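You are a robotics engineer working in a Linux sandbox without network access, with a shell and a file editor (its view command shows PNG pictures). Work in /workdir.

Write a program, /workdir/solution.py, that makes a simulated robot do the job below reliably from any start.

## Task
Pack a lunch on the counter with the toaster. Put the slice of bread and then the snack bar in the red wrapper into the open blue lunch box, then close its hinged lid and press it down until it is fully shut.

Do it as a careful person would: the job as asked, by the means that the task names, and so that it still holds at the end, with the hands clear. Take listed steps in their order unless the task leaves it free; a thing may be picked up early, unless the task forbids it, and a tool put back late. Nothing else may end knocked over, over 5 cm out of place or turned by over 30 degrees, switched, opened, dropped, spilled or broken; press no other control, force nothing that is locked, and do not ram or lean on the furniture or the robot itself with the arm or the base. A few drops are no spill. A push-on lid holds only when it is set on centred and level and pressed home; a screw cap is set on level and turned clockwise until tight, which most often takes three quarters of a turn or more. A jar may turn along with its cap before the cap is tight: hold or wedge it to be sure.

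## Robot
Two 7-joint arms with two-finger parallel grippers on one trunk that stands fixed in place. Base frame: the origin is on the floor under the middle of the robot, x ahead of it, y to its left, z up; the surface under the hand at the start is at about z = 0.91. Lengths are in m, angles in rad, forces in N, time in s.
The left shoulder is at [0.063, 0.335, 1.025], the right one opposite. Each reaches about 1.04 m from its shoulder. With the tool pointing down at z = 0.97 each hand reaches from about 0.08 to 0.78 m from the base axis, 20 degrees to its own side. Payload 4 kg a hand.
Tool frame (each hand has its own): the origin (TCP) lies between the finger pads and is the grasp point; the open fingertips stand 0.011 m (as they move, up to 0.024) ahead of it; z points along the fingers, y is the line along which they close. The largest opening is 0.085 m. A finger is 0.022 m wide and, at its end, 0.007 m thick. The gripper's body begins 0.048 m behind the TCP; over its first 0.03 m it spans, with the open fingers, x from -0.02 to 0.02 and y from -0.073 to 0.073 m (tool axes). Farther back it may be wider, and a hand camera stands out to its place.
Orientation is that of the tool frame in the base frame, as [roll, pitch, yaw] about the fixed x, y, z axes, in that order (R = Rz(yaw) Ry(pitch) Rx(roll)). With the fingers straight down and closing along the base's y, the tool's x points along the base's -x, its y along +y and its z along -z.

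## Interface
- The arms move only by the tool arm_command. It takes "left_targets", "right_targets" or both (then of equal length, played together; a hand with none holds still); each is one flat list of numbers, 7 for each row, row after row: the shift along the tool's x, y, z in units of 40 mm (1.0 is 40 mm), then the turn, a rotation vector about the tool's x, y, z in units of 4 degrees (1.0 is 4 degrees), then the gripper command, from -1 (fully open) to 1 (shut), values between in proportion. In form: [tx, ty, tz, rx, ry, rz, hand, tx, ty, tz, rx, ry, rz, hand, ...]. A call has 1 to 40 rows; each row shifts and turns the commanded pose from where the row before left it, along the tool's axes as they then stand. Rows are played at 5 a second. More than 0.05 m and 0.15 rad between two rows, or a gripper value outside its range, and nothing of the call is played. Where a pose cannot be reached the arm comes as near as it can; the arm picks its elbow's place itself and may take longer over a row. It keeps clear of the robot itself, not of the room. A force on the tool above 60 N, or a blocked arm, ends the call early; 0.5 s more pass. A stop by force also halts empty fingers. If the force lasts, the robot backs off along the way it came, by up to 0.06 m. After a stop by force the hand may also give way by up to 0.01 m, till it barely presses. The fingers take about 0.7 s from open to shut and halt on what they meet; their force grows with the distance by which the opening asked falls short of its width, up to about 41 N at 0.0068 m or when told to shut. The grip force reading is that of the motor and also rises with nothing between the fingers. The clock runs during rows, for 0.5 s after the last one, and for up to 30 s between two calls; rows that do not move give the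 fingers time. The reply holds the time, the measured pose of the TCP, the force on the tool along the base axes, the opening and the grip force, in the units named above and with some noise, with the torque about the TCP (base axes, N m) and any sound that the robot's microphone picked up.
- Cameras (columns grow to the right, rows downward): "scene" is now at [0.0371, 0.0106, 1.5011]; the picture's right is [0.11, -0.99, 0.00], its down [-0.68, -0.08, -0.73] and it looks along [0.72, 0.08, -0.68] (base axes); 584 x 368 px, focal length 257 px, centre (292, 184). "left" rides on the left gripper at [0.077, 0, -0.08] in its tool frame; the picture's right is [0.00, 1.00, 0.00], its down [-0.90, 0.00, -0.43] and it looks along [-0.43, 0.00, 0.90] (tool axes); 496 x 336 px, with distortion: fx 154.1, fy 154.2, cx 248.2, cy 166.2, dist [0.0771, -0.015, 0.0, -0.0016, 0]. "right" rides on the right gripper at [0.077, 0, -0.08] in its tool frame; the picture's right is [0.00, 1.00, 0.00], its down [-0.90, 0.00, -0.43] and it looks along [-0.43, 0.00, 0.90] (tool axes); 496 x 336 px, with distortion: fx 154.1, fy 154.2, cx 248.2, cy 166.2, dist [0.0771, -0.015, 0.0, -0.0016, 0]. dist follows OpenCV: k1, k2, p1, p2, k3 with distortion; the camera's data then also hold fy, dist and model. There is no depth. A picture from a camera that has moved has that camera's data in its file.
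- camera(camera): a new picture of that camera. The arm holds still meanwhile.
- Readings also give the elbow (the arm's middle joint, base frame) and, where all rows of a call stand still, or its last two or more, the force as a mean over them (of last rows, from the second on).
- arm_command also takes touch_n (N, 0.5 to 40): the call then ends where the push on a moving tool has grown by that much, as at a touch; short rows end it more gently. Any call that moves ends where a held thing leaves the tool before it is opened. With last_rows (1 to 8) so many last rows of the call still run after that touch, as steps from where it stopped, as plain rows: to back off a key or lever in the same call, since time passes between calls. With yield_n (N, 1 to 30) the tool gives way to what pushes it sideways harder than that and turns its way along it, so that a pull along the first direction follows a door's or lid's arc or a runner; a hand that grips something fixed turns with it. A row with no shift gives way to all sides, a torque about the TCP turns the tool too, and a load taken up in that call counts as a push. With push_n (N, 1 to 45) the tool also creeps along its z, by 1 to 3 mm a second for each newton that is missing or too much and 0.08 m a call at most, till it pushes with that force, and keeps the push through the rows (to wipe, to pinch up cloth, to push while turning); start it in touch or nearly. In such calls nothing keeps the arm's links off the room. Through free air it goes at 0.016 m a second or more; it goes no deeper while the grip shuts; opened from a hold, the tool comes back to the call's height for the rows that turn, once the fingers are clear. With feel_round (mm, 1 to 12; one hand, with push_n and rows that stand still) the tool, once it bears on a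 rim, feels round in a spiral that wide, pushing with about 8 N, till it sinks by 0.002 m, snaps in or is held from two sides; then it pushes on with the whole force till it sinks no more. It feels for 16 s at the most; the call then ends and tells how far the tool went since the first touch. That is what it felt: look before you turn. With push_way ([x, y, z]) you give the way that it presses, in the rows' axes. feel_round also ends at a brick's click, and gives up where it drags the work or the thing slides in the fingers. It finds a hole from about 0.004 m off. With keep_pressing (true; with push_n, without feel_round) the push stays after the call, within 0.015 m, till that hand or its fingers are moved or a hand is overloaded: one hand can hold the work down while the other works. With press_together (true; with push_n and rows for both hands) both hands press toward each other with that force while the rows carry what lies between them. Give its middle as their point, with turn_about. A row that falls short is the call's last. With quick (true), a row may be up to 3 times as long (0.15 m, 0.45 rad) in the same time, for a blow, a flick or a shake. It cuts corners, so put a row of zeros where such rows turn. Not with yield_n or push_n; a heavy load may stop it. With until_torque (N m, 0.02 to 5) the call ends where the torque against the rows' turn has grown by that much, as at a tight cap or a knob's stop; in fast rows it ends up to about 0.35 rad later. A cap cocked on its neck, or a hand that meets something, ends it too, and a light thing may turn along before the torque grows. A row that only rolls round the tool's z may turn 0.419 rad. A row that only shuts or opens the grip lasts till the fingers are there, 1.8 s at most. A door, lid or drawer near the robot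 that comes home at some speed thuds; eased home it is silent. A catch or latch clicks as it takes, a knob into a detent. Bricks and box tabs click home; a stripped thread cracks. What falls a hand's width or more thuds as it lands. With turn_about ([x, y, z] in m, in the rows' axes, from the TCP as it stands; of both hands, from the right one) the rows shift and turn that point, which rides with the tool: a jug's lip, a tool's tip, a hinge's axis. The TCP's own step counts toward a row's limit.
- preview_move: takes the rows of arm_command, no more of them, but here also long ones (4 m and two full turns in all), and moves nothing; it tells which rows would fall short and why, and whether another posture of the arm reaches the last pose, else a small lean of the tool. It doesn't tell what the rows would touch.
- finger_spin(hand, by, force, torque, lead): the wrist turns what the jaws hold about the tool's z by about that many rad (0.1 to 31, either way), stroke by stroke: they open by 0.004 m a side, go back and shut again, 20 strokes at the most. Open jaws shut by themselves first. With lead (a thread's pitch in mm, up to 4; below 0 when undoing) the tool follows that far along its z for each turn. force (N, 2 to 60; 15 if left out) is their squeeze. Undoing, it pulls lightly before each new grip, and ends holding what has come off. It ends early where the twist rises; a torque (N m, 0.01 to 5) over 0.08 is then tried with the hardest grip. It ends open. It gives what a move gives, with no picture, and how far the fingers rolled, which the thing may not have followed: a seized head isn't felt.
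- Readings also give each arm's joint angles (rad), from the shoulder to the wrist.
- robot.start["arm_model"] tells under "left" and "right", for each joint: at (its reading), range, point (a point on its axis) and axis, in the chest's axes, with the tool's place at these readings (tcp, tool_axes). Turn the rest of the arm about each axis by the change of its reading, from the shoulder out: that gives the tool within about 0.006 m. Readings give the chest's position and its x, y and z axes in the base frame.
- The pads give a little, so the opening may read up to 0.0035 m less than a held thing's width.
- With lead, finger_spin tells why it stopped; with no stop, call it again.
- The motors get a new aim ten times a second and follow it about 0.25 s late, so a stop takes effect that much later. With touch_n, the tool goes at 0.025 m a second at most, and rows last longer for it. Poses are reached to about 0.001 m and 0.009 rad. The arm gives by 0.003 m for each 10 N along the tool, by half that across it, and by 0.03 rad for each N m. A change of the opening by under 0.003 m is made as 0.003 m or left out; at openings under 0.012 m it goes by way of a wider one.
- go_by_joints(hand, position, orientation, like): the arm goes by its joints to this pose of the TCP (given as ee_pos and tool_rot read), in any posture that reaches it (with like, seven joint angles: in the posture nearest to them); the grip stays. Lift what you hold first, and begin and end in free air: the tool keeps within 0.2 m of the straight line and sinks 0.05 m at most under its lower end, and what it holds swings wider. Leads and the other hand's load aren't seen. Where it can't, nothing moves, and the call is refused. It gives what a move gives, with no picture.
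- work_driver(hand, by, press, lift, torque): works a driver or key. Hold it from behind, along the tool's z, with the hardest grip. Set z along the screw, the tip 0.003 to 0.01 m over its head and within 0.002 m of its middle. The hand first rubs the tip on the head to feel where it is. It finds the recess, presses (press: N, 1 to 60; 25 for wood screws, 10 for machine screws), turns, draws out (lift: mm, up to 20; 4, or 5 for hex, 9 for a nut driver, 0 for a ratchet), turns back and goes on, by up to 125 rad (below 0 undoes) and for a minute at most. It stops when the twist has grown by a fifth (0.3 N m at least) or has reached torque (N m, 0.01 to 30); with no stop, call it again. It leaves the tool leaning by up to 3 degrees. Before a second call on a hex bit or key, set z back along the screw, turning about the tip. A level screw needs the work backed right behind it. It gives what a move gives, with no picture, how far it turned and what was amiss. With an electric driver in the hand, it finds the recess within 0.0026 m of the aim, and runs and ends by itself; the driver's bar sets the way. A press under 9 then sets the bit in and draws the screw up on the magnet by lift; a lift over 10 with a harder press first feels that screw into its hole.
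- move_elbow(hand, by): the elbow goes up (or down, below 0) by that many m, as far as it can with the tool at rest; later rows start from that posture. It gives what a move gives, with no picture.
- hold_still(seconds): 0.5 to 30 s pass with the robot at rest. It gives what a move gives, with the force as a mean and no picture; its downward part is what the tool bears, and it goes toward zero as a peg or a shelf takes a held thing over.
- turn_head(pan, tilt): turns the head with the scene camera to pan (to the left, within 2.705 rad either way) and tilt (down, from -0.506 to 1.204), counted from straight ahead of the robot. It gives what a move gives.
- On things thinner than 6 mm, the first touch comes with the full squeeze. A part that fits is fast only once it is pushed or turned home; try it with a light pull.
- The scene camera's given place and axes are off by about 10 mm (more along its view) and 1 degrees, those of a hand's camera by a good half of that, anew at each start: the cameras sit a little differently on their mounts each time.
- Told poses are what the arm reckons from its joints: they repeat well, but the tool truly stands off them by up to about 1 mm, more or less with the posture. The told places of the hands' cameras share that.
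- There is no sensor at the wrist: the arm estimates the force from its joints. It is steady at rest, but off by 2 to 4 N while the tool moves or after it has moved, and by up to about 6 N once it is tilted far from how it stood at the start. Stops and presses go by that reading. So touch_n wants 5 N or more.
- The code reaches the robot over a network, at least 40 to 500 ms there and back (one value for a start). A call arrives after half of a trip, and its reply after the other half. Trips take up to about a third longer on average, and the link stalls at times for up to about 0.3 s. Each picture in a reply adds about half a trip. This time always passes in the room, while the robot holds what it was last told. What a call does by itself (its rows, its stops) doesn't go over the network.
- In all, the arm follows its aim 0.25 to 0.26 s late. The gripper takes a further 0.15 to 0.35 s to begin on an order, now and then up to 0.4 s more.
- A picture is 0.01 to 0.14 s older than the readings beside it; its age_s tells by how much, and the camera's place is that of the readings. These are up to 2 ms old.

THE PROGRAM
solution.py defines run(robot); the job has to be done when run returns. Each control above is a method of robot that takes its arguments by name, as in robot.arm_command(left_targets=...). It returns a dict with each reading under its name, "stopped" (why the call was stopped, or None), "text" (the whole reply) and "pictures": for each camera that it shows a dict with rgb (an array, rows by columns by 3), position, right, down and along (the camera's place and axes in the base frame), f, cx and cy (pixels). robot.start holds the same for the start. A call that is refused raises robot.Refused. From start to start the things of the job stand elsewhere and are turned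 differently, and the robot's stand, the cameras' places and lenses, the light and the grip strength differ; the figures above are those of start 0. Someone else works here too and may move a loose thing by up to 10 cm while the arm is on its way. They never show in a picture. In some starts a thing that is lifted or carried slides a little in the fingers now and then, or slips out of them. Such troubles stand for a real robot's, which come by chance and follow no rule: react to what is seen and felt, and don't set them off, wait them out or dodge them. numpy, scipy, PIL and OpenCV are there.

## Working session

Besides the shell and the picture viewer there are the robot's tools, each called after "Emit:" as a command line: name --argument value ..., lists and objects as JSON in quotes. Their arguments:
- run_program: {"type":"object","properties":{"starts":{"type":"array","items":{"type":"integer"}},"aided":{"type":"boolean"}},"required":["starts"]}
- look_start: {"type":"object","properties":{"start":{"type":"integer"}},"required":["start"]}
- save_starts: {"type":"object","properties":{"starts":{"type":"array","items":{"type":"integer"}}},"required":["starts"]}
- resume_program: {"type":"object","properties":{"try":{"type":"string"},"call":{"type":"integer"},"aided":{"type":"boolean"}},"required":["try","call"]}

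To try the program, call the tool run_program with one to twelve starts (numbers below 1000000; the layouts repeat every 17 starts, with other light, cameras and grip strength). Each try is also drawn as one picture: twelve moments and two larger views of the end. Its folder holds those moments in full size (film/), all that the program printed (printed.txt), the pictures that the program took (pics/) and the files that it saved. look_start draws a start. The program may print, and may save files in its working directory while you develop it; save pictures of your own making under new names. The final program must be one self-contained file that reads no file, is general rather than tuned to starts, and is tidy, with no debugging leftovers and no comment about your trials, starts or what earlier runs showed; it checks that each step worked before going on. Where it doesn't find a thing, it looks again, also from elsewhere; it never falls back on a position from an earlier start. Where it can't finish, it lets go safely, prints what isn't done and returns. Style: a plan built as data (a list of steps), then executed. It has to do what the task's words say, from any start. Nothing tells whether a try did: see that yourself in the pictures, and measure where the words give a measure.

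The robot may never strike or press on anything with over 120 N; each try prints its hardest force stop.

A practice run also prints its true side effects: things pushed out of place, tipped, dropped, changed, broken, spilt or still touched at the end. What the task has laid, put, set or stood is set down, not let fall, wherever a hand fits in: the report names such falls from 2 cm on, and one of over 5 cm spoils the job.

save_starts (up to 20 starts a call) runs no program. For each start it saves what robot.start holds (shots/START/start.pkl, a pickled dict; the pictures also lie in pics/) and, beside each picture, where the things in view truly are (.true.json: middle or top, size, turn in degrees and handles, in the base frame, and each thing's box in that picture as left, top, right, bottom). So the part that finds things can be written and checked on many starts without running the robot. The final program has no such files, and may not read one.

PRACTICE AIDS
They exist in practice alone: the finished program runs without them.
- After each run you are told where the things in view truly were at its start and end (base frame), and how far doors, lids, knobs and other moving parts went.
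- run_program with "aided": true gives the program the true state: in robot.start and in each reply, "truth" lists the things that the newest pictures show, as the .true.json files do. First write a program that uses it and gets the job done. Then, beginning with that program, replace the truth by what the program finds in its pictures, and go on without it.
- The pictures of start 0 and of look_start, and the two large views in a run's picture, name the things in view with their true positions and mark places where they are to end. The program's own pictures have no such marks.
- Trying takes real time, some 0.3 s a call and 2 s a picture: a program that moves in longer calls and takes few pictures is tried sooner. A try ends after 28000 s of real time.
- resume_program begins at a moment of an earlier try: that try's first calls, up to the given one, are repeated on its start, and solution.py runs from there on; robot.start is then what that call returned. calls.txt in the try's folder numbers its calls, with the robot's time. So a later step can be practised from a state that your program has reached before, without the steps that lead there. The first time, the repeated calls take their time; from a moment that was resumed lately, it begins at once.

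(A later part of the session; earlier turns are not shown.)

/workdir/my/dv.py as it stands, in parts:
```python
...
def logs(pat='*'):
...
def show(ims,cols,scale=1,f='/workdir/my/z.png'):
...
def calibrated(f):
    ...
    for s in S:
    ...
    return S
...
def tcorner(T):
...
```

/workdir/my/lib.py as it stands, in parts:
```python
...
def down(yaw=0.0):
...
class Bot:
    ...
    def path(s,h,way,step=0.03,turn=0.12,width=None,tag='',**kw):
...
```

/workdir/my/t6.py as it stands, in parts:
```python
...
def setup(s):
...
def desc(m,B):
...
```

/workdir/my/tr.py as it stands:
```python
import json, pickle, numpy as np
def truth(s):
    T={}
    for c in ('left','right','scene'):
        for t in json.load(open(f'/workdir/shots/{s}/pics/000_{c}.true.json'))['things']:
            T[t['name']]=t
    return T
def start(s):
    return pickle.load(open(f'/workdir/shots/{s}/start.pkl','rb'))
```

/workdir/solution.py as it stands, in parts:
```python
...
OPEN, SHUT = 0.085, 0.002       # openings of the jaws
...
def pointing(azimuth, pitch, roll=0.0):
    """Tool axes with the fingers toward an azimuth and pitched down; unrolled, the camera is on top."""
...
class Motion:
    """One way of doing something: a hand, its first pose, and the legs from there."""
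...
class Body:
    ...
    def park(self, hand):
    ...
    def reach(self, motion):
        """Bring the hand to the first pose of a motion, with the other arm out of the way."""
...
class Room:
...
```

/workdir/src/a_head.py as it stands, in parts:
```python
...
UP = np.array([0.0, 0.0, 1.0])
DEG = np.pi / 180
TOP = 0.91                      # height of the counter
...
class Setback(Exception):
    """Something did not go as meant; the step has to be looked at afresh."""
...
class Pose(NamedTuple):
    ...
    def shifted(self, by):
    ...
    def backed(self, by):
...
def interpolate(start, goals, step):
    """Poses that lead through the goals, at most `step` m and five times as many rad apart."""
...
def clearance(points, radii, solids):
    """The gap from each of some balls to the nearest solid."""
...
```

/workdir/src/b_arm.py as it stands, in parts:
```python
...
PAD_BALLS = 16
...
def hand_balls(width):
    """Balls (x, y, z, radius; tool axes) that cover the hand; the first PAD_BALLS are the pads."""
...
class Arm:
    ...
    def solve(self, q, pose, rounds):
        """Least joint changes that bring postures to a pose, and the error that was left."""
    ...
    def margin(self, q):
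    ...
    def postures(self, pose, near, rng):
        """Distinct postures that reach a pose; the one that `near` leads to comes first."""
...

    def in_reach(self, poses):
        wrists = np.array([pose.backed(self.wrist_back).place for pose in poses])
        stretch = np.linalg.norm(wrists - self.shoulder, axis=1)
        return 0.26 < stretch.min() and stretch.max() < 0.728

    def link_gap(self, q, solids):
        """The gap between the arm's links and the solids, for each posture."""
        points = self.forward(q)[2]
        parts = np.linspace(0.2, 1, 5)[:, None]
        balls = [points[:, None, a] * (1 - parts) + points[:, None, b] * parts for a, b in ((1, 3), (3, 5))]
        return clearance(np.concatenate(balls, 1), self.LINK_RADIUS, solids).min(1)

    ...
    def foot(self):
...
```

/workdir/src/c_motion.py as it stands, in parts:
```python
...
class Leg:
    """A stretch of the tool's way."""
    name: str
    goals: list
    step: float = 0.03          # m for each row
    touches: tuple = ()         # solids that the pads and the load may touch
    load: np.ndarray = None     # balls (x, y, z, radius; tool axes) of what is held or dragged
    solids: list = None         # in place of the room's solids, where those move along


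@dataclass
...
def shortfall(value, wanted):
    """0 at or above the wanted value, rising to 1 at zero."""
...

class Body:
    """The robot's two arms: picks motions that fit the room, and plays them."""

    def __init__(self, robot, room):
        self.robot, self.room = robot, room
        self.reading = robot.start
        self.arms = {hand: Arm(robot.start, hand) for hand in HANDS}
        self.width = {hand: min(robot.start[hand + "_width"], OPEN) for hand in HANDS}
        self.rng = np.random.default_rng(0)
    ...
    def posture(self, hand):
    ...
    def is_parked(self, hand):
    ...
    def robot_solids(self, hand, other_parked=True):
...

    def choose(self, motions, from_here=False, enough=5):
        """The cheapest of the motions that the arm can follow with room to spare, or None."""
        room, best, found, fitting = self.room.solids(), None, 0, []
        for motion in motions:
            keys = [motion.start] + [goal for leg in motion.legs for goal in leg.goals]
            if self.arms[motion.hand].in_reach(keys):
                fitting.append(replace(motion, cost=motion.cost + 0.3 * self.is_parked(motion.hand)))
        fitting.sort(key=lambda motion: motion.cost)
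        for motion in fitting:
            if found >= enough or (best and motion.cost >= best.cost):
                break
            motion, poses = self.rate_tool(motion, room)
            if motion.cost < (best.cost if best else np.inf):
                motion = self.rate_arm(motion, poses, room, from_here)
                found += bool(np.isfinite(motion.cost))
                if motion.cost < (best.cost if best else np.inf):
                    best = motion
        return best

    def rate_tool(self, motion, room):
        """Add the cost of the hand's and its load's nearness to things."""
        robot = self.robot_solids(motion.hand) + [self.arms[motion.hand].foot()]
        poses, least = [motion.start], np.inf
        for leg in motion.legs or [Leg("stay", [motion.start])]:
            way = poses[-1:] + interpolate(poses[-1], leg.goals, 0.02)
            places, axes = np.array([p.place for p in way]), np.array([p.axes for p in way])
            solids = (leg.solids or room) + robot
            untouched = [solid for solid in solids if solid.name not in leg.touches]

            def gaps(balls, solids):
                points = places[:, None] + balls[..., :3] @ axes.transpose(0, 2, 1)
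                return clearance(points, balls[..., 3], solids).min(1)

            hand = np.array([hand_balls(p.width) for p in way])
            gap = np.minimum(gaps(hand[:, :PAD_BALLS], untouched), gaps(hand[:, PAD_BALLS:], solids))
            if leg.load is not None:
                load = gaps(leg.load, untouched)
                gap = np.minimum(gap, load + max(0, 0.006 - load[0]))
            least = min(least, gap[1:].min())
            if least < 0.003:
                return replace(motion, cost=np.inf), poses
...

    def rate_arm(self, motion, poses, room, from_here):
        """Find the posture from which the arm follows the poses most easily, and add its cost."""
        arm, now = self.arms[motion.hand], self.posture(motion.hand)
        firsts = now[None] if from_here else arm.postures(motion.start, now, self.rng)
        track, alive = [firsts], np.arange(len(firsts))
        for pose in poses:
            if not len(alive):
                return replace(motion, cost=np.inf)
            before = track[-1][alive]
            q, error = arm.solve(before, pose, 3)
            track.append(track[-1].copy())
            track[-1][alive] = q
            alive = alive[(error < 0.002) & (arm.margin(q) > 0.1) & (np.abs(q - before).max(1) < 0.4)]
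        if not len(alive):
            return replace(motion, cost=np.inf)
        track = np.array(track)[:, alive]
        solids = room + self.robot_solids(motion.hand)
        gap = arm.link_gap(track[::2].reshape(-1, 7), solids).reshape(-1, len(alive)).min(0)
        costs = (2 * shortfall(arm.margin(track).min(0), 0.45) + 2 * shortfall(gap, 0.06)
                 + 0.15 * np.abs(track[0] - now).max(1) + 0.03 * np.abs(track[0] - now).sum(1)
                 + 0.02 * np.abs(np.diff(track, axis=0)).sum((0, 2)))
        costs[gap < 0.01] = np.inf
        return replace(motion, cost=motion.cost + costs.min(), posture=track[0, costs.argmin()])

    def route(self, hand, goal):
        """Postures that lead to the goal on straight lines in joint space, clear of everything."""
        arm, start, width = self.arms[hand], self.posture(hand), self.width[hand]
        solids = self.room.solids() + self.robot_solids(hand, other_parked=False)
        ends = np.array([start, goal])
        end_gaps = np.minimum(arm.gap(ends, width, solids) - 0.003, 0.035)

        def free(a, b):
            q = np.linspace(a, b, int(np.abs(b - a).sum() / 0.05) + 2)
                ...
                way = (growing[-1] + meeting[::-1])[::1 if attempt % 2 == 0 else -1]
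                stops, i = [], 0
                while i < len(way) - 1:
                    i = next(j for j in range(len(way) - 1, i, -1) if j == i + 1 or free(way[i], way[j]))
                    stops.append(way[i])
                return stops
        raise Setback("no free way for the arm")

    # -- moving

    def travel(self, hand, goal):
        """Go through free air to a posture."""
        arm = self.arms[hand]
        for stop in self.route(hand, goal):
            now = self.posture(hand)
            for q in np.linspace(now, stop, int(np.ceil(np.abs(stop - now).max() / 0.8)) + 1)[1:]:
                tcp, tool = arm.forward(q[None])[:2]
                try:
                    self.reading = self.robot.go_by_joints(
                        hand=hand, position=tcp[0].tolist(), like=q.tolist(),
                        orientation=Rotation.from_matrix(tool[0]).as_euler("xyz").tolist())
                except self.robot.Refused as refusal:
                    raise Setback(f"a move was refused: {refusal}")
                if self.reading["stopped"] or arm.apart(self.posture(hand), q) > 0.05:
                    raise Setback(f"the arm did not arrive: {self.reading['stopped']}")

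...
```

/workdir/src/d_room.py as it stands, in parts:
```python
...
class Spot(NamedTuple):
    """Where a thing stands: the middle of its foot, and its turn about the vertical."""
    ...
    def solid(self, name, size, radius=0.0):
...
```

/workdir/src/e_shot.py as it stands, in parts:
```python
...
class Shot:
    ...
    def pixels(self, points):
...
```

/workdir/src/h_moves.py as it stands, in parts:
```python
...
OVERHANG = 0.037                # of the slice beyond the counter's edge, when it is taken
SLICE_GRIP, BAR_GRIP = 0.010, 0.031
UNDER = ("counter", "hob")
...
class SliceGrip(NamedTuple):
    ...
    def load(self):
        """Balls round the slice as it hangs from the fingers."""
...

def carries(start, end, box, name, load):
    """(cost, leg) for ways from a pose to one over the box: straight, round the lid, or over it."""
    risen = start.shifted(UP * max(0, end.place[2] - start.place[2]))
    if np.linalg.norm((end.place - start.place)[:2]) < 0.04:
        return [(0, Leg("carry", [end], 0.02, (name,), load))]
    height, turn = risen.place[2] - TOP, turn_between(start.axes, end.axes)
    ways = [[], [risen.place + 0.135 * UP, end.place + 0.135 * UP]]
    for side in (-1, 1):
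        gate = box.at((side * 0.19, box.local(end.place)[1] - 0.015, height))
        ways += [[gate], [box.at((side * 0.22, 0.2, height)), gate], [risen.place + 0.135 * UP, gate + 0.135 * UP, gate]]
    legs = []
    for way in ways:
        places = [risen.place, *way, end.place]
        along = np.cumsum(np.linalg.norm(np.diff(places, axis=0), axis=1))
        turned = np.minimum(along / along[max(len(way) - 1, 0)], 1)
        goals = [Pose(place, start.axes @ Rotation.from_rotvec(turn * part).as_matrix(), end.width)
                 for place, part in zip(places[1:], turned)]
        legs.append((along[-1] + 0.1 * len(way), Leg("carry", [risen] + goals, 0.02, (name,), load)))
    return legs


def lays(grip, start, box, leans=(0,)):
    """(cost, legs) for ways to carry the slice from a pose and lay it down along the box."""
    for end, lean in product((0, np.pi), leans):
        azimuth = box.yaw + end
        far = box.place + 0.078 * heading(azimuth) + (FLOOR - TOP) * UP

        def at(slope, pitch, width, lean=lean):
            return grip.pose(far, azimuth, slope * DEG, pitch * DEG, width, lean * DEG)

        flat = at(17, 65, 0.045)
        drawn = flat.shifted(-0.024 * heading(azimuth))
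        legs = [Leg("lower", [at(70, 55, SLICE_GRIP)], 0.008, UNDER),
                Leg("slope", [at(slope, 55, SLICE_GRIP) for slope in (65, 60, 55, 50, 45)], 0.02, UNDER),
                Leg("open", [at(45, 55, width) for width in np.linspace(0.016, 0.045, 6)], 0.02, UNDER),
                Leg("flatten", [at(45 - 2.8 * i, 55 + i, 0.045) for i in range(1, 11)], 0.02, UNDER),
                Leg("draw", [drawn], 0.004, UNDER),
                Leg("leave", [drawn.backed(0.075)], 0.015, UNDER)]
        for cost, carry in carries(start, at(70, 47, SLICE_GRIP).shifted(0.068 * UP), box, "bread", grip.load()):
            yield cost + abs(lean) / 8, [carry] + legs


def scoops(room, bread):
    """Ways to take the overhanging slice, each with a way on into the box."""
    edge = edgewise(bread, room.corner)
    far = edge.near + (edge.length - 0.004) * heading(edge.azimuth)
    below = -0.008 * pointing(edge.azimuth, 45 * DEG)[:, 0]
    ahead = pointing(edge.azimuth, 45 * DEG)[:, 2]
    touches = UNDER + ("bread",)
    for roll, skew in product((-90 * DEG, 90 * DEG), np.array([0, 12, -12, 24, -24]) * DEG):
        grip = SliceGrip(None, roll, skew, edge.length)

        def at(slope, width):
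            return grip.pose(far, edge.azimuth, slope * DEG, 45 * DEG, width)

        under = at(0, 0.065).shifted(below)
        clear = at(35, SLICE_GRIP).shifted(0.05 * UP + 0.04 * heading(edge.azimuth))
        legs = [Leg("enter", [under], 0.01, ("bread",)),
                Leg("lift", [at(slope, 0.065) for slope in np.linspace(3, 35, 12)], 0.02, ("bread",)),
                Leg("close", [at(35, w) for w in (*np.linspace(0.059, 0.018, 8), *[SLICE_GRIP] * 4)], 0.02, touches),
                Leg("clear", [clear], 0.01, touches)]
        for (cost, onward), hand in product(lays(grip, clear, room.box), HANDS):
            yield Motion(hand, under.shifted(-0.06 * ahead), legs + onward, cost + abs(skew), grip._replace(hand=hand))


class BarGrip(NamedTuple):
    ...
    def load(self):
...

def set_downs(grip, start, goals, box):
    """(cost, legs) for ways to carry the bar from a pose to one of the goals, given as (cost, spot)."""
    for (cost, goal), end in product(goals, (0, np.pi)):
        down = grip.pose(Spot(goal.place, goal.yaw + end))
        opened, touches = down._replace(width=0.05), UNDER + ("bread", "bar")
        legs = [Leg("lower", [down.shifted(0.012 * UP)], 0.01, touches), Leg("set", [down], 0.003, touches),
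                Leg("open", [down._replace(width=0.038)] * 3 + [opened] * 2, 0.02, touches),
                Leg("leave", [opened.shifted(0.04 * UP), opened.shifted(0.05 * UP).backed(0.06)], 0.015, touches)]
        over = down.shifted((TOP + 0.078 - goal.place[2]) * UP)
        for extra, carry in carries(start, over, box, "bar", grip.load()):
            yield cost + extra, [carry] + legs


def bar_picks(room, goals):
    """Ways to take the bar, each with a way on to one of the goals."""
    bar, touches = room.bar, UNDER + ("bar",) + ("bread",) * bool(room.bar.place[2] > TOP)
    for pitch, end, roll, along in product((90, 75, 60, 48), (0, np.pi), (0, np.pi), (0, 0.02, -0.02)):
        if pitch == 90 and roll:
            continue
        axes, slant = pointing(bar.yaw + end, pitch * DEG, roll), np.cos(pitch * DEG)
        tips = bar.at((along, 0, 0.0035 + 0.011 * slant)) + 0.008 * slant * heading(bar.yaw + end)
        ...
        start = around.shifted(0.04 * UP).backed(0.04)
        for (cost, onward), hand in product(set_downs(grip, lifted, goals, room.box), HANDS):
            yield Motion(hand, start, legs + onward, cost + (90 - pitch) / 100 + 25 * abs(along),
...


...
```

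```bash
cd /workdir; python3 - <<'EOF'
def sub(f,a,b):
    s=open(f).read(); assert a in s,(f,a); open(f,'w').write(s.replace(a,b))
def between(f,a,b,new):
    s=open(f).read(); i=s.index(a); j=s.index(b,i); open(f,'w').write(s[:i]+new+s[j:])
f='src/c_motion.py'
sub(f,'''    solids: list = None         # in place of the room's solids, where those move along
''','''    solids: list = None         # in place of the room's solids, where those move along
    roams: bool = False         # any clear way to the goal will do, turning about the vertical
''')
sub(f,'''class Body:''','''def find_way(start, goal, gap, wanted, bounds, rng, attempts):
    """Stops that lead to the goal on straight lines along which `gap` stays wide enough, or None."""
    ends = np.array([start, goal])
    end_gaps = np.minimum(gap(ends) - 0.003, wanted)

    def free(a, b):
        states = np.linspace(a, b, int(np.abs(b - a).sum() / 0.05) + 2)
        from_ends = np.abs(states[:, None] - ends).max(2)
        return (gap(states) >= np.minimum((end_gaps + 0.05 * from_ends).min(1), wanted)).all()

    if free(start, goal):
        return [goal]
    trees = [[[start]], [[goal]]]
    for attempt in range(attempts):
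        growing, other = trees[attempt % 2], trees[1 - attempt % 2]
        aim = start + (goal - start) * rng.uniform() + rng.normal(0, 0.3 + attempt / 500, len(start))
        aim = np.clip(aim, *bounds)
        branch = min(growing, key=lambda way: np.linalg.norm(way[-1] - aim))
        aim = branch[-1] + (aim - branch[-1]) / max(1, np.abs(aim - branch[-1]).max() / 0.6)
        if not free(branch[-1], aim):
            continue
        growing.append(branch + [aim])
        meeting = min(other, key=lambda way: np.linalg.norm(way[-1] - aim))
        if free(aim, meeting[-1]):
            way = (growing[-1] + meeting[::-1])[::1 if attempt % 2 == 0 else -1]
            stops, i = [], 0
            while i < len(way) - 1:
                i = next(j for j in range(len(way) - 1, i, -1) if j == i + 1 or free(way[i], way[j]))
                stops.append(way[i])
            return stops
    return None


def tool_gaps(places, axes, hand, leg, solids):
    """For each pose of the tool, the gap from the hand and its load to what they may not touch."""
    untouched = [solid for solid in solids if solid.name not in leg.touches]
    groups = [(hand[..., :PAD_BALLS, :], untouched), (hand[..., PAD_BALLS:, :], solids)]
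    groups += [] if leg.load is None else [(leg.load, untouched)]
    gaps = [clearance(places[:, None] + balls[..., :3] @ axes.transpose(0, 2, 1), balls[..., 3], near).min(1)
            for balls, near in groups]
    if leg.load is not None and not leg.roams:
        gaps[2] += max(0, 0.006 - gaps[2][0])
    return np.min(gaps, 0)


class Body:''')
between(f,'    def choose(','    def rate_arm(','''    def choose(self, motions, from_here=False, enough=5):
        """The cheapest of the motions that the arm can follow with room to spare, or None."""
        room, best, found, fitting = self.room.solids(), None, 0, []
        for motion in motions:
            keys = [motion.start] + [goal for leg in motion.legs for goal in leg.goals]
            places, axes = np.array([pose.place for pose in keys]), np.array([pose.axes for pose in keys])
            if self.arms[motion.hand].spare_reach(places, axes).min() > 0:
                fitting.append(replace(motion, cost=motion.cost + 0.3 * self.is_parked(motion.hand)))
        fitting.sort(key=lambda motion: motion.cost)
        for motion in fitting:
            bound = best.cost if best else np.inf
            if found >= enough or motion.cost >= bound:
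                break
            motion = self.rate_tool(motion, room)
            if motion.cost < bound:
                motion = self.rate_arm(self.with_detours(motion, room), room, from_here)
                found += bool(np.isfinite(motion.cost))
                best = motion if motion.cost < bound else best
        return best

    def rate_tool(self, motion, room):
        """Add the cost of the hand's and its load's nearness to things."""
        robot = self.robot_solids(motion.hand) + [self.arms[motion.hand].foot()]
        pose, least = motion.start, np.inf
        for leg in motion.legs or [Leg("stay", [motion.start])]:
            way = [pose] + (leg.goals if leg.roams else interpolate(pose, leg.goals, 0.02))
            gaps = tool_gaps(np.array([p.place for p in way]), np.array([p.axes for p in way]),
                             np.array([hand_balls(p.width) for p in way]), leg, (leg.solids or room) + robot)
            pose, least = way[-1], min(least, gaps[1:].min())
            if least < 0.003:
                return replace(motion, cost=np.inf)
        return replace(motion, cost=motion.cost + 2 * shortfall(least, 0.02))

    def with_detours(self, motion, room):
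        """Give each roaming leg a clear way; places count in units of 0.25 m, beside the turn in rad."""
        arm, start, legs, cost = self.arms[motion.hand], motion.start, [], motion.cost
        solids = room + self.robot_solids(motion.hand) + [arm.foot()]
        for leg in motion.legs:
            goal = leg.goals[-1]
            if leg.roams:
                def turned(states):
                    return states[:, :3] / 4, Rotation.from_rotvec(states[:, 3:] * UP).as_matrix() @ start.axes

                def gap(states):
                    places, axes = turned(states)
                    wrist = clearance(places - arm.wrist_back * axes[..., 2], arm.LINK_RADIUS, solids)
                    return np.min([tool_gaps(places, axes, hand_balls(goal.width), leg, solids), wrist,
                                   arm.spare_reach(places, axes) + 0.02], 0)

                first = np.append(4 * start.place, 0)
                last = np.append(4 * goal.place, Rotation.from_matrix(goal.axes @ start.axes.T).as_rotvec()[2])
                bounds = np.minimum(first, last) - (1, 1, 0, 0.5), np.maximum(first, last) + (0.5, 1.2, 0.7, 0.5)
                stops = find_way(first, last, gap, 0.022, bounds, self.rng, 250)
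                if stops is None:
                    return replace(motion, cost=np.inf)
                vias = [Pose(place, axes, goal.width) for place, axes in zip(*turned(np.array(stops)))]
                leg = replace(leg, goals=vias[:-1] + [goal])
                cost += 0.2 * np.linalg.norm(np.diff([first, *stops], axis=0), axis=1).sum()
            start = goal
            legs.append(leg)
        return replace(motion, legs=legs, cost=cost)

''')
sub(f,'''    def rate_arm(self, motion, poses, room, from_here):
        """Find the posture from which the arm follows the poses most easily, and add its cost."""
        arm, now = self.arms[motion.hand], self.posture(motion.hand)
''','''    def rate_arm(self, motion, room, from_here):
        """Find the posture from which the arm follows the motion most easily, and add its cost."""
        if not np.isfinite(motion.cost):
            return motion
        arm, now = self.arms[motion.hand], self.posture(motion.hand)
        poses = [motion.start] + interpolate(motion.start, [goal for leg in motion.legs for goal in leg.goals], 0.02)
''')
between(f,'    def route(','    # -- moving','')
sub(f,'''        arm = self.arms[hand]
        for stop in self.route(hand, goal):
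''','''        arm, solids = self.arms[hand], self.room.solids() + self.robot_solids(hand, other_parked=False)
        stops = find_way(self.posture(hand), goal, lambda q: arm.gap(q, self.width[hand], solids), 0.035,
                         (arm.low + 0.15, arm.high - 0.15), self.rng, 1500)
        if stops is None:
            raise Setback("no free way for the arm")
        for stop in stops:
''')
between('src/b_arm.py','    def in_reach(','    def link_gap(','''    def spare_reach(self, places, axes):
        """How far the wrist is within its reach, for each pose of the tool."""
        stretch = np.linalg.norm(places - self.wrist_back * axes[..., 2] - self.shoulder, axis=1)
        return np.minimum(stretch - 0.26, 0.728 - stretch)

''')
f='src/h_moves.py'
between(f,'def carries(','def lays(','')
sub(f,'def lays(grip, start, box, leans=(0,)):','def lays(grip, box, leans=(0,)):')
sub(f,'carry the slice from a pose and lay','carry the slice to the box and lay')
sub(f,'''        legs = [Leg("lower", [at(70, 55, SLICE_GRIP)], 0.008, UNDER),''','''        over = at(70, 45, SLICE_GRIP, 0).shifted(0.068 * UP)
        legs = [Leg("carry", [over], 0.02, ("bread",), grip.load(), roams=True),
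                Leg("lower", [at(70, 55, SLICE_GRIP)], 0.008, UNDER),''')
between(f,'        for cost, carry in carries(start, at','\n\ndef scoops','        yield abs(lean) / 8, legs\n')
sub(f,'lays(grip, clear, room.box)','lays(grip, room.box)')
sub(f,'def set_downs(grip, start, goals, box):','def set_downs(grip, goals):')
sub(f,'carry the bar from a pose to','carry the bar to')
between(f,'        legs = [Leg("lower", [down.shifted(0.012','\n\ndef bar_picks','''        over = down.shifted((TOP + 0.078 - goal.place[2]) * UP)
        yield cost, [Leg("carry", [over], 0.02, ("bar",), grip.load(), roams=True),
                     Leg("lower", [down.shifted(0.012 * UP)], 0.01, touches),
                     Leg("set", [down], 0.003, touches),
                     Leg("open", [down._replace(width=0.038)] * 3 + [opened] * 2, 0.02, touches),
                     Leg("leave", [opened.shifted(0.035 * UP), opened.shifted(0.035 * UP).backed(0.04)], 0.015, touches)]
''')
sub(f,'set_downs(grip, lifted, goals, room.box)','set_downs(grip, goals)')
EOF
cd my; cat > why.py <<'EOF'
from t6 import *
def why(B,motion):
    room=B.room.solids(); arm=B.arms[motion.hand]
    keys=[motion.start]+[g for l in motion.legs for g in l.goals]
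    sp=arm.spare_reach(np.array([p.place for p in keys]),np.array([p.axes for p in keys]))
    if sp.min()<=0:
        names=['start']+[l.name for l in motion.legs for g in l.goals]
        return f'reach {names[sp.argmin()]} {sp.min()*1000:.0f}'
    robot=B.robot_solids(motion.hand)+[arm.foot()]
    pose=motion.start; least=(1,'')
    for leg in motion.legs or [Leg('stay',[motion.start])]:
        way=[pose]+(leg.goals if leg.roams else interpolate(pose,leg.goals,0.02)); pose=way[-1]
        places,axes=np.array([p.place for p in way]),np.array([p.axes for p in way])
        solids=(leg.solids or room)+robot
        hand=np.array([hand_balls(p.width) for p in way])
        for s in solids:
            for nm,balls in (('pad',hand[:,:PAD_BALLS]),('hand',hand[:,PAD_BALLS:]),('load',leg.load)):
                if balls is None or (nm!='hand' and s.name in leg.touches): continue
                P=places[:,None]+balls[...,:3]@axes.transpose(0,2,1)
                g=clearance(P,balls[...,3],[s])
                if nm=='load' and not leg.roams:
                    g=g+max(0,0.006-clearance(P,balls[...,3],[x for x in solids if x.name not in leg.touches])[0].min())
                i=np.unravel_index(g[1:].argmin(),g[1:].shape)[1]
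                part=nm if nm!='hand' else 'link' if i<20 else 'body' if i<24 else 'cam'
                least=min(least,(g[1:].min(),f'{leg.name}:{part}~{s.name} {g[1:].min()*1000:.0f}'))
        if least[0]<0.003: return least[1]
    motion=B.with_detours(motion,room)
    if not np.isfinite(motion.cost): return 'no detour'
    poses=[motion.start]; names=['start']
    for leg in motion.legs:
        w=interpolate(poses[-1],leg.goals,0.02); poses+=w; names+=[leg.name]*len(w)
    now=B.posture(motion.hand)
    firsts=arm.postures(motion.start,now,B.rng)
    if not len(firsts): return 'no posture'
    track,alive=[firsts],np.arange(len(firsts))
    for pose,n in zip(poses,names):
        before=track[-1][alive]; q,e=arm.solve(before,pose,3); track.append(track[-1].copy()); track[-1][alive]=q
        alive=alive[(e<0.002)&(arm.margin(q)>0.1)&(np.abs(q-before).max(1)<0.4)]
        if not len(alive): return f'joints {n}'
    track=np.array(track)[:,alive]
    solids=room+B.robot_solids(motion.hand)
    gap=arm.link_gap(track[::2].reshape(-1,7),solids).reshape(-1,len(alive)).min(0)
    if gap.max()<0.01:
        k=gap.argmax(); gs=[(arm.link_gap(track[:,k],[s]).min(),s.name) for s in solids]
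        return f'arm~{min(gs)[1]} {min(gs)[0]*1000:.0f}'
    return 'OK '+least[1]
def tally(B,ms,n=12,hand=None):
    ws=[(m.hand[0],why(B,m)) for m in ms if hand in (None,m.hand)]
    r=Counter(h+' '+(w.rsplit(' ',1)[0] if w[-1].isdigit() and not w.startswith('OK') else w) for h,w in ws)
    return r.most_common(n)
EOF
cat > q3.py <<'EOF'
from why import *
for s in map(int,sys.argv[1:]):
    room,B=setup(s); b=room.box
    g=Spot(room.corner.at((0.0565-OVERHANG,-0.11,0)),0); room.bread=g; room.bar=None
    t=time.time(); m=B.choose(scoops(room,g))
    print(s,'box',b.place[:2],round(b.yaw/DEG),'corner',room.corner.place[:2],desc(m,B),m and why(B,m),f'{time.time()-t:.1f}s')
    if m is None or m.cost>3.5: print('   ',[x for x in tally(B,scoops(room,g),20) if 'reach' not in x[0]][:9])
EOF
OMP_NUM_THREADS=1 python3 q3.py 0 1 2 3 4 5 6 7 8 > /tmp/a & OMP_NUM_THREADS=1 python3 q3.py 9 10 11 12 13 14 15 16 >/tmp/b; wait; cat /tmp/a /tmp/b
```

```text
0 box [0.712 0.015] 180 corner [0.328 0.16 ] l c2.76 az17 p44 sk12 r-90 n2 OK draw:link~box 6 1.0s
1 box [ 0.668 -0.002] 155 corner [0.328 0.16 ] r c2.40 az0 p45 sk0 r-90 n2 OK draw:link~box 6 0.9s
2 box [0.672 0.028] 41 corner [0.328 0.21 ] NONE None 0.2s
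    [('r carry:cam~lid', 2), ('r slope:cam~toaster', 2), ('r carry:cam~toaster', 2), ('l lower:cam~lid', 1), ('r lower:cam~lid', 1), ('r flatten:body~toaster', 1), ('r slope:body~toaster', 1), ('l lower:body~lid', 1), ('l slope:cam~toaster', 1)]
3 box [0.578 0.032] 74 corner [0.278 0.16 ] NONE None 3.5s
    [('l lower:cam~lid', 2), ('l arm~robot', 2), ('r arm~robot', 2), ('r carry:cam~lid', 2), ('r draw:link~box', 2), ('r leave:cam~toaster', 2), ('l carry:cam~lid', 2), ('r lower:cam~lid', 1), ('l lower:body~lid', 1)]
4 box [0.662 0.027] -64 corner [0.328 0.21 ] l c3.01 az17 p44 sk12 r-90 n2 OK draw:link~box 6 0.9s
5 box [0.76  0.056] 88 corner [0.378 0.21 ] NONE None 1.1s
    [('r carry:cam~lid', 2), ('l carry:cam~lid', 2), ('l arm~robot', 1), ('l lower:body~lid', 1), ('r leave:cam~toaster', 1), ('r lower:body~lid', 1)]
6 box [0.65  0.059] 176 corner [0.328 0.21 ] r c2.44 az0 p45 sk0 r-90 n2 OK draw:link~box 6 1.0s
7 box [0.674 0.104] -166 corner [0.378 0.21 ] r c2.28 az0 p45 sk0 r-90 n2 OK draw:link~box 6 0.8s
8 box [0.631 0.107] 43 corner [0.278 0.21 ] r c3.51 az-17 p44 sk12 r90 n2 OK draw:link~box 6 3.6s
    [('l arm~robot', 3), ('r draw:link~box', 2), ('r enter:body~robot', 2), ('r OK draw:link~box 6', 2), ('l carry:cam~lid', 2), ('l lower:cam~lid', 1), ('r lower:cam~lid', 1), ('r arm~robot', 1), ('r carry:cam~lid', 1)]
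9 box [0.651 0.167] -156 corner [0.378 0.26 ] r c2.29 az0 p45 sk0 r-90 n2 OK draw:link~box 6 0.9s
10 box [0.637 0.087] 112 corner [0.278 0.21 ] r c4.20 az-17 p44 sk12 r90 n3 OK draw:link~box 6 1.8s
    [('r carry:cam~lid', 2), ('r enter:body~robot', 2), ('l carry:cam~lid', 2), ('l joints enter', 1), ('l arm~robot', 1), ('l lower:body~lid', 1), ('r lower:body~lid', 1), ('l lower:cam~lid', 1), ('r arm~toaster', 1)]
11 box [0.687 0.073] -177 corner [0.378 0.21 ] r c2.43 az0 p45 sk0 r-90 n2 OK draw:link~box 6 0.9s
12 box [0.651 0.058] 169 corner [0.328 0.21 ] r c2.31 az0 p45 sk0 r-90 n2 OK draw:link~box 6 1.0s
13 box [ 0.63  -0.019] 130 corner [0.328 0.16 ] l c3.09 az0 p45 sk0 r-90 n2 arm~robot -13 1.6s
14 box [0.736 0.11 ] -165 corner [0.378 0.21 ] r c2.78 az0 p45 sk0 r-90 n2 OK draw:link~box 6 0.8s
15 box [0.598 0.065] -23 corner [0.278 0.21 ] r c3.08 az0 p45 sk0 r90 n2 OK draw:link~box 6 1.0s
16 box [0.726 0.088] 17 corner [0.378 0.16 ] l c2.72 az0 p45 sk0 r90 n3 OK draw:link~box 6 1.0s
```

```bash
cd /workdir/my; cat > q4.py <<'EOF'
from why import *
for s in map(int,sys.argv[1:]):
    room,B=setup(s); b=room.box
    g=Spot(room.corner.at((0.0565-OVERHANG,-0.11,0)),0); room.bread=g; room.bar=None
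    B.trunk=[x._replace(name=n) for x,n in zip(B.trunk,('head','post','base','behind'))]
    print(s,'box',b.place[:2],round(b.yaw/DEG),'corner',room.corner.place[:2])
    for m in scoops(room,g):
        w=why(B,m); z=m.part('lower')[0].goals[0].axes[:,2]
        if not w.startswith('reach') or int(w.split()[-1])>-25: print('  ',desc(m,B),round(np.arctan2(z[1],z[0])/DEG),w)
EOF
OMP_NUM_THREADS=1 python3 q4.py 2 5 > /tmp/a & OMP_NUM_THREADS=1 python3 q4.py 3 >/tmp/b; wait; cat /tmp/a /tmp/b
```

```text
2 box [0.672 0.028] 41 corner [0.328 0.21 ]
   l c0.00 az0 p45 sk0 r-90 n1 41 lower:cam~lid -7
   r c0.00 az0 p45 sk0 r-90 n1 41 lower:cam~lid -7
   r c0.21 az17 p44 sk12 r-90 n1 61 flatten:body~toaster 0
   r c0.21 az-17 p44 sk-12 r-90 n1 21 carry:cam~lid -10
   r c0.42 az32 p40 sk24 r-90 n1 79 slope:body~toaster -21
   l c0.42 az32 p40 sk24 r-90 n1 -101 lower:body~lid 3
   r c0.42 az-32 p40 sk-24 r-90 n1 3 carry:cam~lid -23
   l c0.00 az0 p45 sk0 r90 n1 41 slope:cam~toaster -13
   r c0.00 az0 p45 sk0 r90 n1 41 slope:cam~toaster -13
   r c0.21 az-17 p44 sk12 r90 n1 21 slope:cam~toaster 2
   r c0.21 az17 p44 sk-12 r90 n1 61 carry:cam~toaster 0
   r c0.42 az-32 p40 sk24 r90 n1 3 lower:body~lid 3
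   r c0.42 az32 p40 sk-24 r90 n1 79 carry:cam~toaster -4
   l c0.42 az32 p40 sk-24 r90 n1 -101 carry:cam~lid -23
5 box [0.76  0.056] 88 corner [0.378 0.21 ]
   l c0.21 az17 p44 sk12 r-90 n1 -72 arm~pans -3
   r c0.21 az-17 p44 sk-12 r-90 n1 68 carry:cam~lid -10
   l c0.42 az32 p40 sk24 r-90 n1 -54 lower:body~lid 3
   r c0.42 az-32 p40 sk-24 r-90 n1 50 carry:cam~lid -23
   r c0.21 az-17 p44 sk12 r90 n1 68 leave:cam~toaster -14
   l c0.21 az17 p44 sk-12 r90 n1 -72 carry:cam~lid -10
   r c0.42 az-32 p40 sk24 r90 n1 50 lower:body~lid 3
   l c0.42 az32 p40 sk-24 r90 n1 -54 carry:cam~lid -23
3 box [0.578 0.032] 74 corner [0.278 0.16 ]
   l c0.00 az0 p45 sk0 r-90 n1 74 lower:cam~lid -7
   r c0.00 az0 p45 sk0 r-90 n1 74 lower:cam~lid -7
   l c0.00 az0 p45 sk0 r-90 n1 -106 no detour
   r c0.21 az17 p44 sk12 r-90 n1 94 no detour
   l c0.21 az17 p44 sk12 r-90 n1 -86 arm~post 4
   l c0.21 az-17 p44 sk-12 r-90 n1 54 reach enter -16
   r c0.21 az-17 p44 sk-12 r-90 n1 54 carry:cam~lid -10
   l c0.21 az-17 p44 sk-12 r-90 n1 -126 reach enter -16
   r c0.42 az32 p40 sk24 r-90 n1 112 draw:link~box 3
   l c0.42 az32 p40 sk24 r-90 n1 -68 lower:body~lid 3
   r c0.42 az32 p40 sk24 r-90 n1 -68 reach leave -21
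   r c0.42 az-32 p40 sk-24 r-90 n1 36 carry:cam~lid -23
   l c0.00 az0 p45 sk0 r90 n1 74 leave:cam~toaster 1
   r c0.00 az0 p45 sk0 r90 n1 74 leave:cam~toaster 1
   l c0.00 az0 p45 sk0 r90 n1 -106 lower:cam~lid -7
   l c0.21 az-17 p44 sk12 r90 n1 54 reach enter -16
   r c0.21 az-17 p44 sk12 r90 n1 54 OK draw:link~box 6
   l c0.21 az-17 p44 sk12 r90 n1 -126 reach enter -16
   r c0.21 az17 p44 sk-12 r90 n1 94 leave:cam~toaster -1
   l c0.21 az17 p44 sk-12 r90 n1 -86 carry:cam~lid -10
   r c0.42 az-32 p40 sk24 r90 n1 36 lower:body~lid 3
   r c0.42 az32 p40 sk-24 r90 n1 112 draw:link~box 3
   l c0.42 az32 p40 sk-24 r90 n1 -68 carry:cam~lid -23
   r c0.42 az32 p40 sk-24 r90 n1 -68 reach leave -21
```

```bash
cd /workdir; ls runs/016_start109 runs/016_start109/film; python3 -c "
import sys; sys.path.insert(0,'my')
from tr import *
T=truth(0)
for k,v in T.items(): print(k,{a:b for a,b in v.items() if a not in('name','box')})
"
```

```text
runs/016_start109:
calls.txt
film
film.png
log.pkl
mount.pkl
pics
printed.txt
solution.py

runs/016_start109/film:
00_0s.png
01_6s.png
02_12s.png
03_25s.png
04_31s.png
05_31s.png
06_38s.png
07_45s.png
08_51s.png
09_62s.png
10_69s.png
11_70s.png
slice of bread {'centre': [0.422, 0.044, 0.917], 'corners': [[0.482, 0.077, 0.917], [0.382, 0.1, 0.921], [0.361, 0.013, 0.92], [0.453, -0.017, 0.92]], 'top_z': 0.923}
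lunch box {'centre': [0.712, 0.015, 0.931], 'size': [0.21, 0.138, 0.043], 'yaw': 180.0, 'tilt': 0, 'foot_top_z': [0.91, 0.953]}
snack bar {'centre': [0.352, -0.134, 0.921], 'size': [0.125, 0.034, 0.021], 'yaw': 90.0, 'tilt': 0, 'foot_top_z': [0.91, 0.931]}
lunch box lid {'centre': [0.711, -0.097, 1.02], 'handles': [[0.711, -0.099, 1.091]], 'moves': 'turns', 'axis': [1.0, -0.01, 0.0], 'pivot': [0.712, -0.056, 0.954], 'now': 105.0, 'shut_open': [0.0, 105.0]}
lime {'centre': [0.45, -0.305, 0.933], 'size': [0.059, 0.048, 0.046], 'yaw': -90.0, 'tilt': 0, 'foot_top_z': [0.91, 0.956]}
range oven dial {'centre': [0.332, 0.25, 0.857], 'handles': [[0.332, 0.25, 0.857]], 'moves': 'turns', 'axis': [1.0, 0.0, 0.0], 'pivot': [0.346, 0.25, 0.857], 'now': 0.0, 'shut_open': [0.0, 260.0]}
toaster browning dial {'centre': [0.571, -0.28, 0.948], 'handles': [[0.571, -0.28, 0.948]], 'moves': 'turns', 'axis': [1.0, 0.0, 0.0], 'pivot': [0.577, -0.28, 0.948], 'now': 100.0, 'shut_open': [0.0, 250.0]}
toaster lever {'centre': [0.681, -0.25, 1.036], 'handles': [[0.562, -0.25, 1.073]], 'moves': 'slides', 'axis': [0.0, 0.0, -1.0], 'now': -0.0, 'shut_open': [0.0, 0.076]}
range front right knob {'centre': [0.332, 0.354, 0.857], 'handles': [[0.332, 0.354, 0.857]], 'moves': 'turns', 'axis': [-1.0, 0.0, 0.0], 'pivot': [0.346, 0.354, 0.857], 'now': 180.0, 'shut_open': [180.0, 0.0]}
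toaster {'centre': [0.712, -0.25, 1.005], 'size': [0.17, 0.27, 0.19], 'yaw': -90.0, 'tilt': 0, 'foot_top_z': [0.91, 1.1]}
```

View /workdir/runs/016_start109/film/09_62s.png

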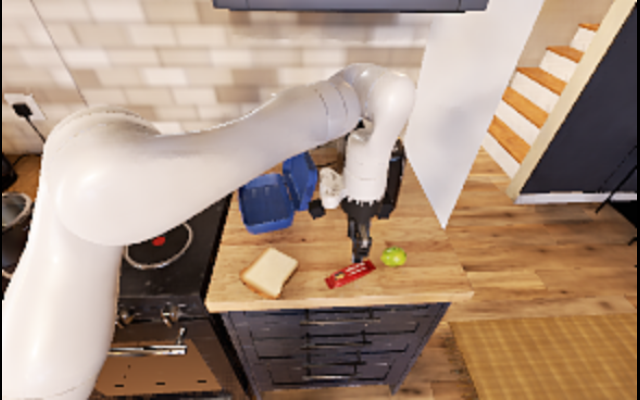

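```bash
cd /workdir/my; cat > q5.py <<'EOF'
from dv import *
ims=[]
for f in logs('016_start109')+logs('016_start110'):
    S=calibrated(f); T=S[0].truth; d=tcorner(T); C=Spot(np.array([0.712,-0.25,TOP])+d,0)
    for s in S:
        if s.tag in('parked',) or (s.tag=='s' and s.camera=='right') :
            c=s.pixels(C.place+0.1*UP).astype(int); x0=int(np.clip(c[0]-70,0,s.rgb.shape[1]-140)); y0=int(np.clip(c[1]-70,0,s.rgb.shape[0]-140))
            im=cv2.resize(s.rgb[y0:y0+140,x0:x0+140],None,fx=3.5,fy=3.5,interpolation=cv2.INTER_CUBIC)
            im=np.uint8(255*(im/255.)**0.6)
            P=(s.pixels(C.at(TOASTER))-(x0,y0)+.5)*3.5
            cv2.polylines(im,[cv2.convexHull(np.int32(P))],True,(255,0,255),1)
            ims.append(im)
show(ims,3)
EOF
OMP_NUM_THREADS=1 python3 q5.py
```

```text
(no output)
```

View /workdir/my/z.png

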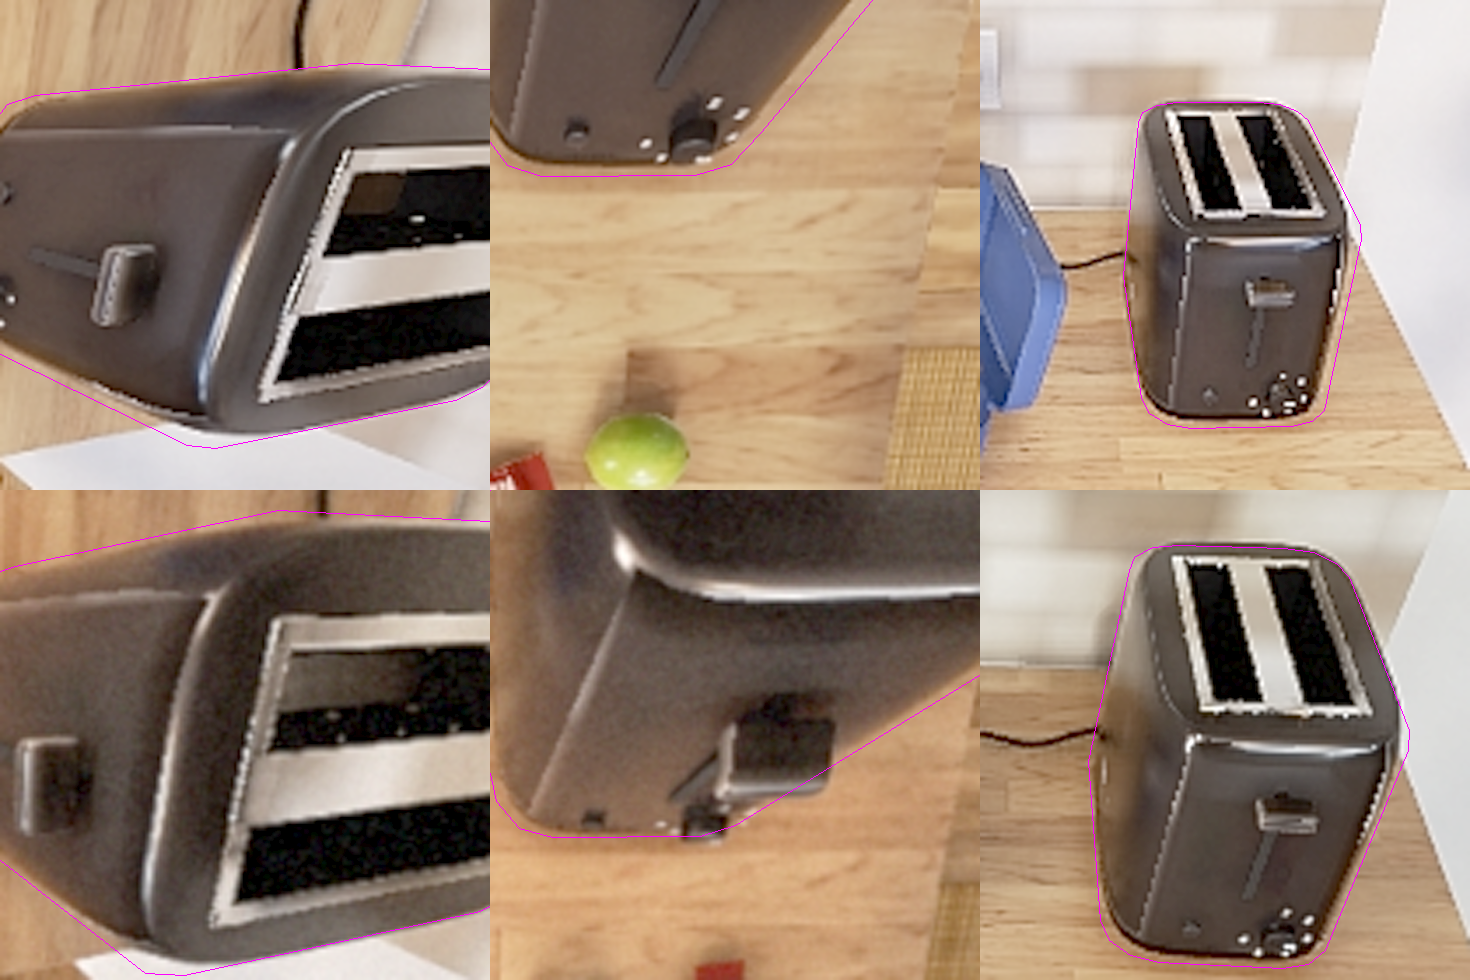

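```bash
cd /workdir; cat > my/c3.py <<'EOF'
def run(robot):
    room=Room(); B=Body(robot,room)
    room.corner=Spot(np.array([0.328,0.16,TOP]),0)
    B.park('right')
    h='left'
    for y,z in ((0.0,1.03),(0.08,1.03)):
        m=B.choose([Motion(h,Pose(np.array([0.30,y,z]),pointing(0,45*DEG,-90*DEG),OPEN),[Leg('b',[Pose(np.array([0.24,y,z]),pointing(0,45*DEG,-90*DEG),OPEN)])])])
        B.reach(m); p=B.pose(h)
        print('at',p.place,B.posture(h),B.reading['left_elbow'])
        for d in ((-0.01,0,0),(-0.01,0,-0.003),(-0.01,0,0.006)):
            rows=list(p.axes.T@np.array(d)/0.04)+[0,0,0,-1]
            print(d,robot.preview_move(left_targets=[float(x) for x in rows*30])['text'][:500])
EOF
cat src/[a-d]_*.py my/c3.py > solution.py
```

```text
(no output)
```

Emit:
run_program --starts '[0]' --aided true

```text
start 0: the program ran to its end; ended at 15 s after 12 calls; force stops 0; side effects: none; picture: runs/018_start0/film.png
truly, at the start (base frame, m): slice of bread middle [0.422, 0.044, 0.917]; lunch box middle [0.712, 0.015, 0.931], turned 180.0 degrees; snack bar middle [0.352, -0.134, 0.921], turned 90.0 degrees; lunch box lid middle [0.711, -0.097, 1.02], turned to 105.0 degrees (shut 0.0, open 105.0); lime middle [0.45, -0.305, 0.933], turned -90.0 degrees; range oven dial middle [0.332, 0.25, 0.857], turned to 0.0 degrees (shut 0.0, open 260.0); toaster browning dial middle [0.571, -0.28, 0.948], turned to 100.0 degrees (shut 0.0, open 250.0); toaster lever middle [0.681, -0.25, 1.036], slid to -0.0 (shut 0.0, open 0.076); range front right knob middle [0.332, 0.354, 0.857], turned to 180.0 degrees (shut 180.0, open 0.0); toaster middle [0.712, -0.25, 1.005], turned -90.0 degrees
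truly, at the end (base frame, m): slice of bread middle [0.422, 0.044, 0.917]; lunch box middle [0.712, 0.015, 0.931], turned 180.0 degrees; snack bar middle [0.352, -0.134, 0.921], turned 90.0 degrees; lunch box lid middle [0.711, -0.097, 1.02], turned to 105.0 degrees (shut 0.0, open 105.0); range oven dial middle [0.332, 0.25, 0.857], turned to 0.0 degrees (shut 0.0, open 260.0); range front right knob middle [0.332, 0.354, 0.857], turned to 180.0 degrees (shut 180.0, open 0.0); range back right knob middle [0.332, 0.457, 0.857], turned to 180.0 degrees (shut 180.0, open 0.0); lime middle [0.45, -0.305, 0.933], turned -90.0 degrees; top stove counter drawer middle [0.574, -0.14, 0.778], slid to 0.0 (shut 0.0, open 0.475)
truly, parts that move: lunch box lid turns from 0 (shut) to 105 (open) degrees: 105 at the start, 105 to 105 on the way, 105 at the end; range oven dial turns from 0 (shut) to 260 (open) degrees: 0 at the start, 0 to 0 on the way, 0 at the end; toaster browning dial turns from 0 (shut) to 250 (open) degrees: 100 at the start, 100 to 100 on the way, 100 at the end; toaster lever slides from 0 (shut) to 76 (open) mm: -0 at the start, -0 to -0 on the way, -0 at the end; range front right knob turns from 180 (shut) to 0 (open) degrees: 180 at the start, 180 to 180 on the way, 180 at the end; range back right knob turns from 180 (shut) to 0 (open) degrees: 180 at the start, 180 to 180 on the way, 180 at the end; top stove counter drawer slides from 0 (shut) to 475 (open) mm: 0 at the start, 0 to 0 on the way, 0 at the end
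at [ 2.9980e-01 -1.0000e-04  1.0304e+00] [ 1.047  0.232 -0.545  2.012  1.007  1.196  2.608] [0.112, 0.2523, 1.4349]
(-0.01, 0, 0) left hand would fall short: row 7, 8, 9, 10, 11, 12, 13, 14, 15, 16, 17, 18, 19, 20, 21, 22, 23, 24, 25, 26, 27, 28, 29, 30 (row 7: the arm would meet the robot's body; short by 0.01 m and 0.0 rad; no clear posture reaches the last pose from here)
(-0.01, 0, -0.003) left hand would fall short: row 7, 8, 9, 10, 11, 12, 13, 14, 15, 16, 17, 18, 19, 20, 21, 22, 23, 24, 25, 26, 27, 28, 29, 30 (row 7: the arm would meet the robot's body; short by 0.009 m and 0.0 rad; no clear posture reaches the last pose from here)
(-0.01, 0, 0.006) left hand would fall short: row 7, 8, 9, 10, 11, 12, 13, 14, 15, 16, 17, 18, 19, 20, 21, 22, 23, 24, 25, 26, 27, 28, 29, 30 (row 7: the arm would meet the robot's body; short by 0.012 m and 0.0 rad; no clear posture reaches the last pose from here)
at [0.3003 0.08   1.03  ] [ 0.953  0.028 -0.534  2.222  0.956  1.065  2.663] [0.07, 0.3261, 1.4449]
(-0.01, 0, 0) left hand would fall short: row 14, 26, 27, 28, 29, 30 (row 14: the arm would meet the robot's body; short by 0.01 m and 0.0 rad; no clear posture reaches the last pose from here; it does with the tool turned by [-0.14, -0.192, -0.14] rad about the base axes)
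(-0.01, 0, -0.003) left hand would fall short: row 25, 26, 27, 28, 29, 30 (row 25: the arm would meet the robot's body; short by 0.004 m and 0.0 rad; no clear posture reaches the last pose from here; it does with the tool turned by [-0.14, -0.192, -0.14] rad about the base axes)
(-0.01, 0, 0.006) left hand would fall short: row 25, 26, 27, 28, 29, 30 (row 25: the arm would meet the robot's body; short by 0.007 m and 0.0 rad; no clear posture reaches the last pose from here; it does with the tool turned by [-0.14, -0.192, -0.14] rad about the base axes)
```

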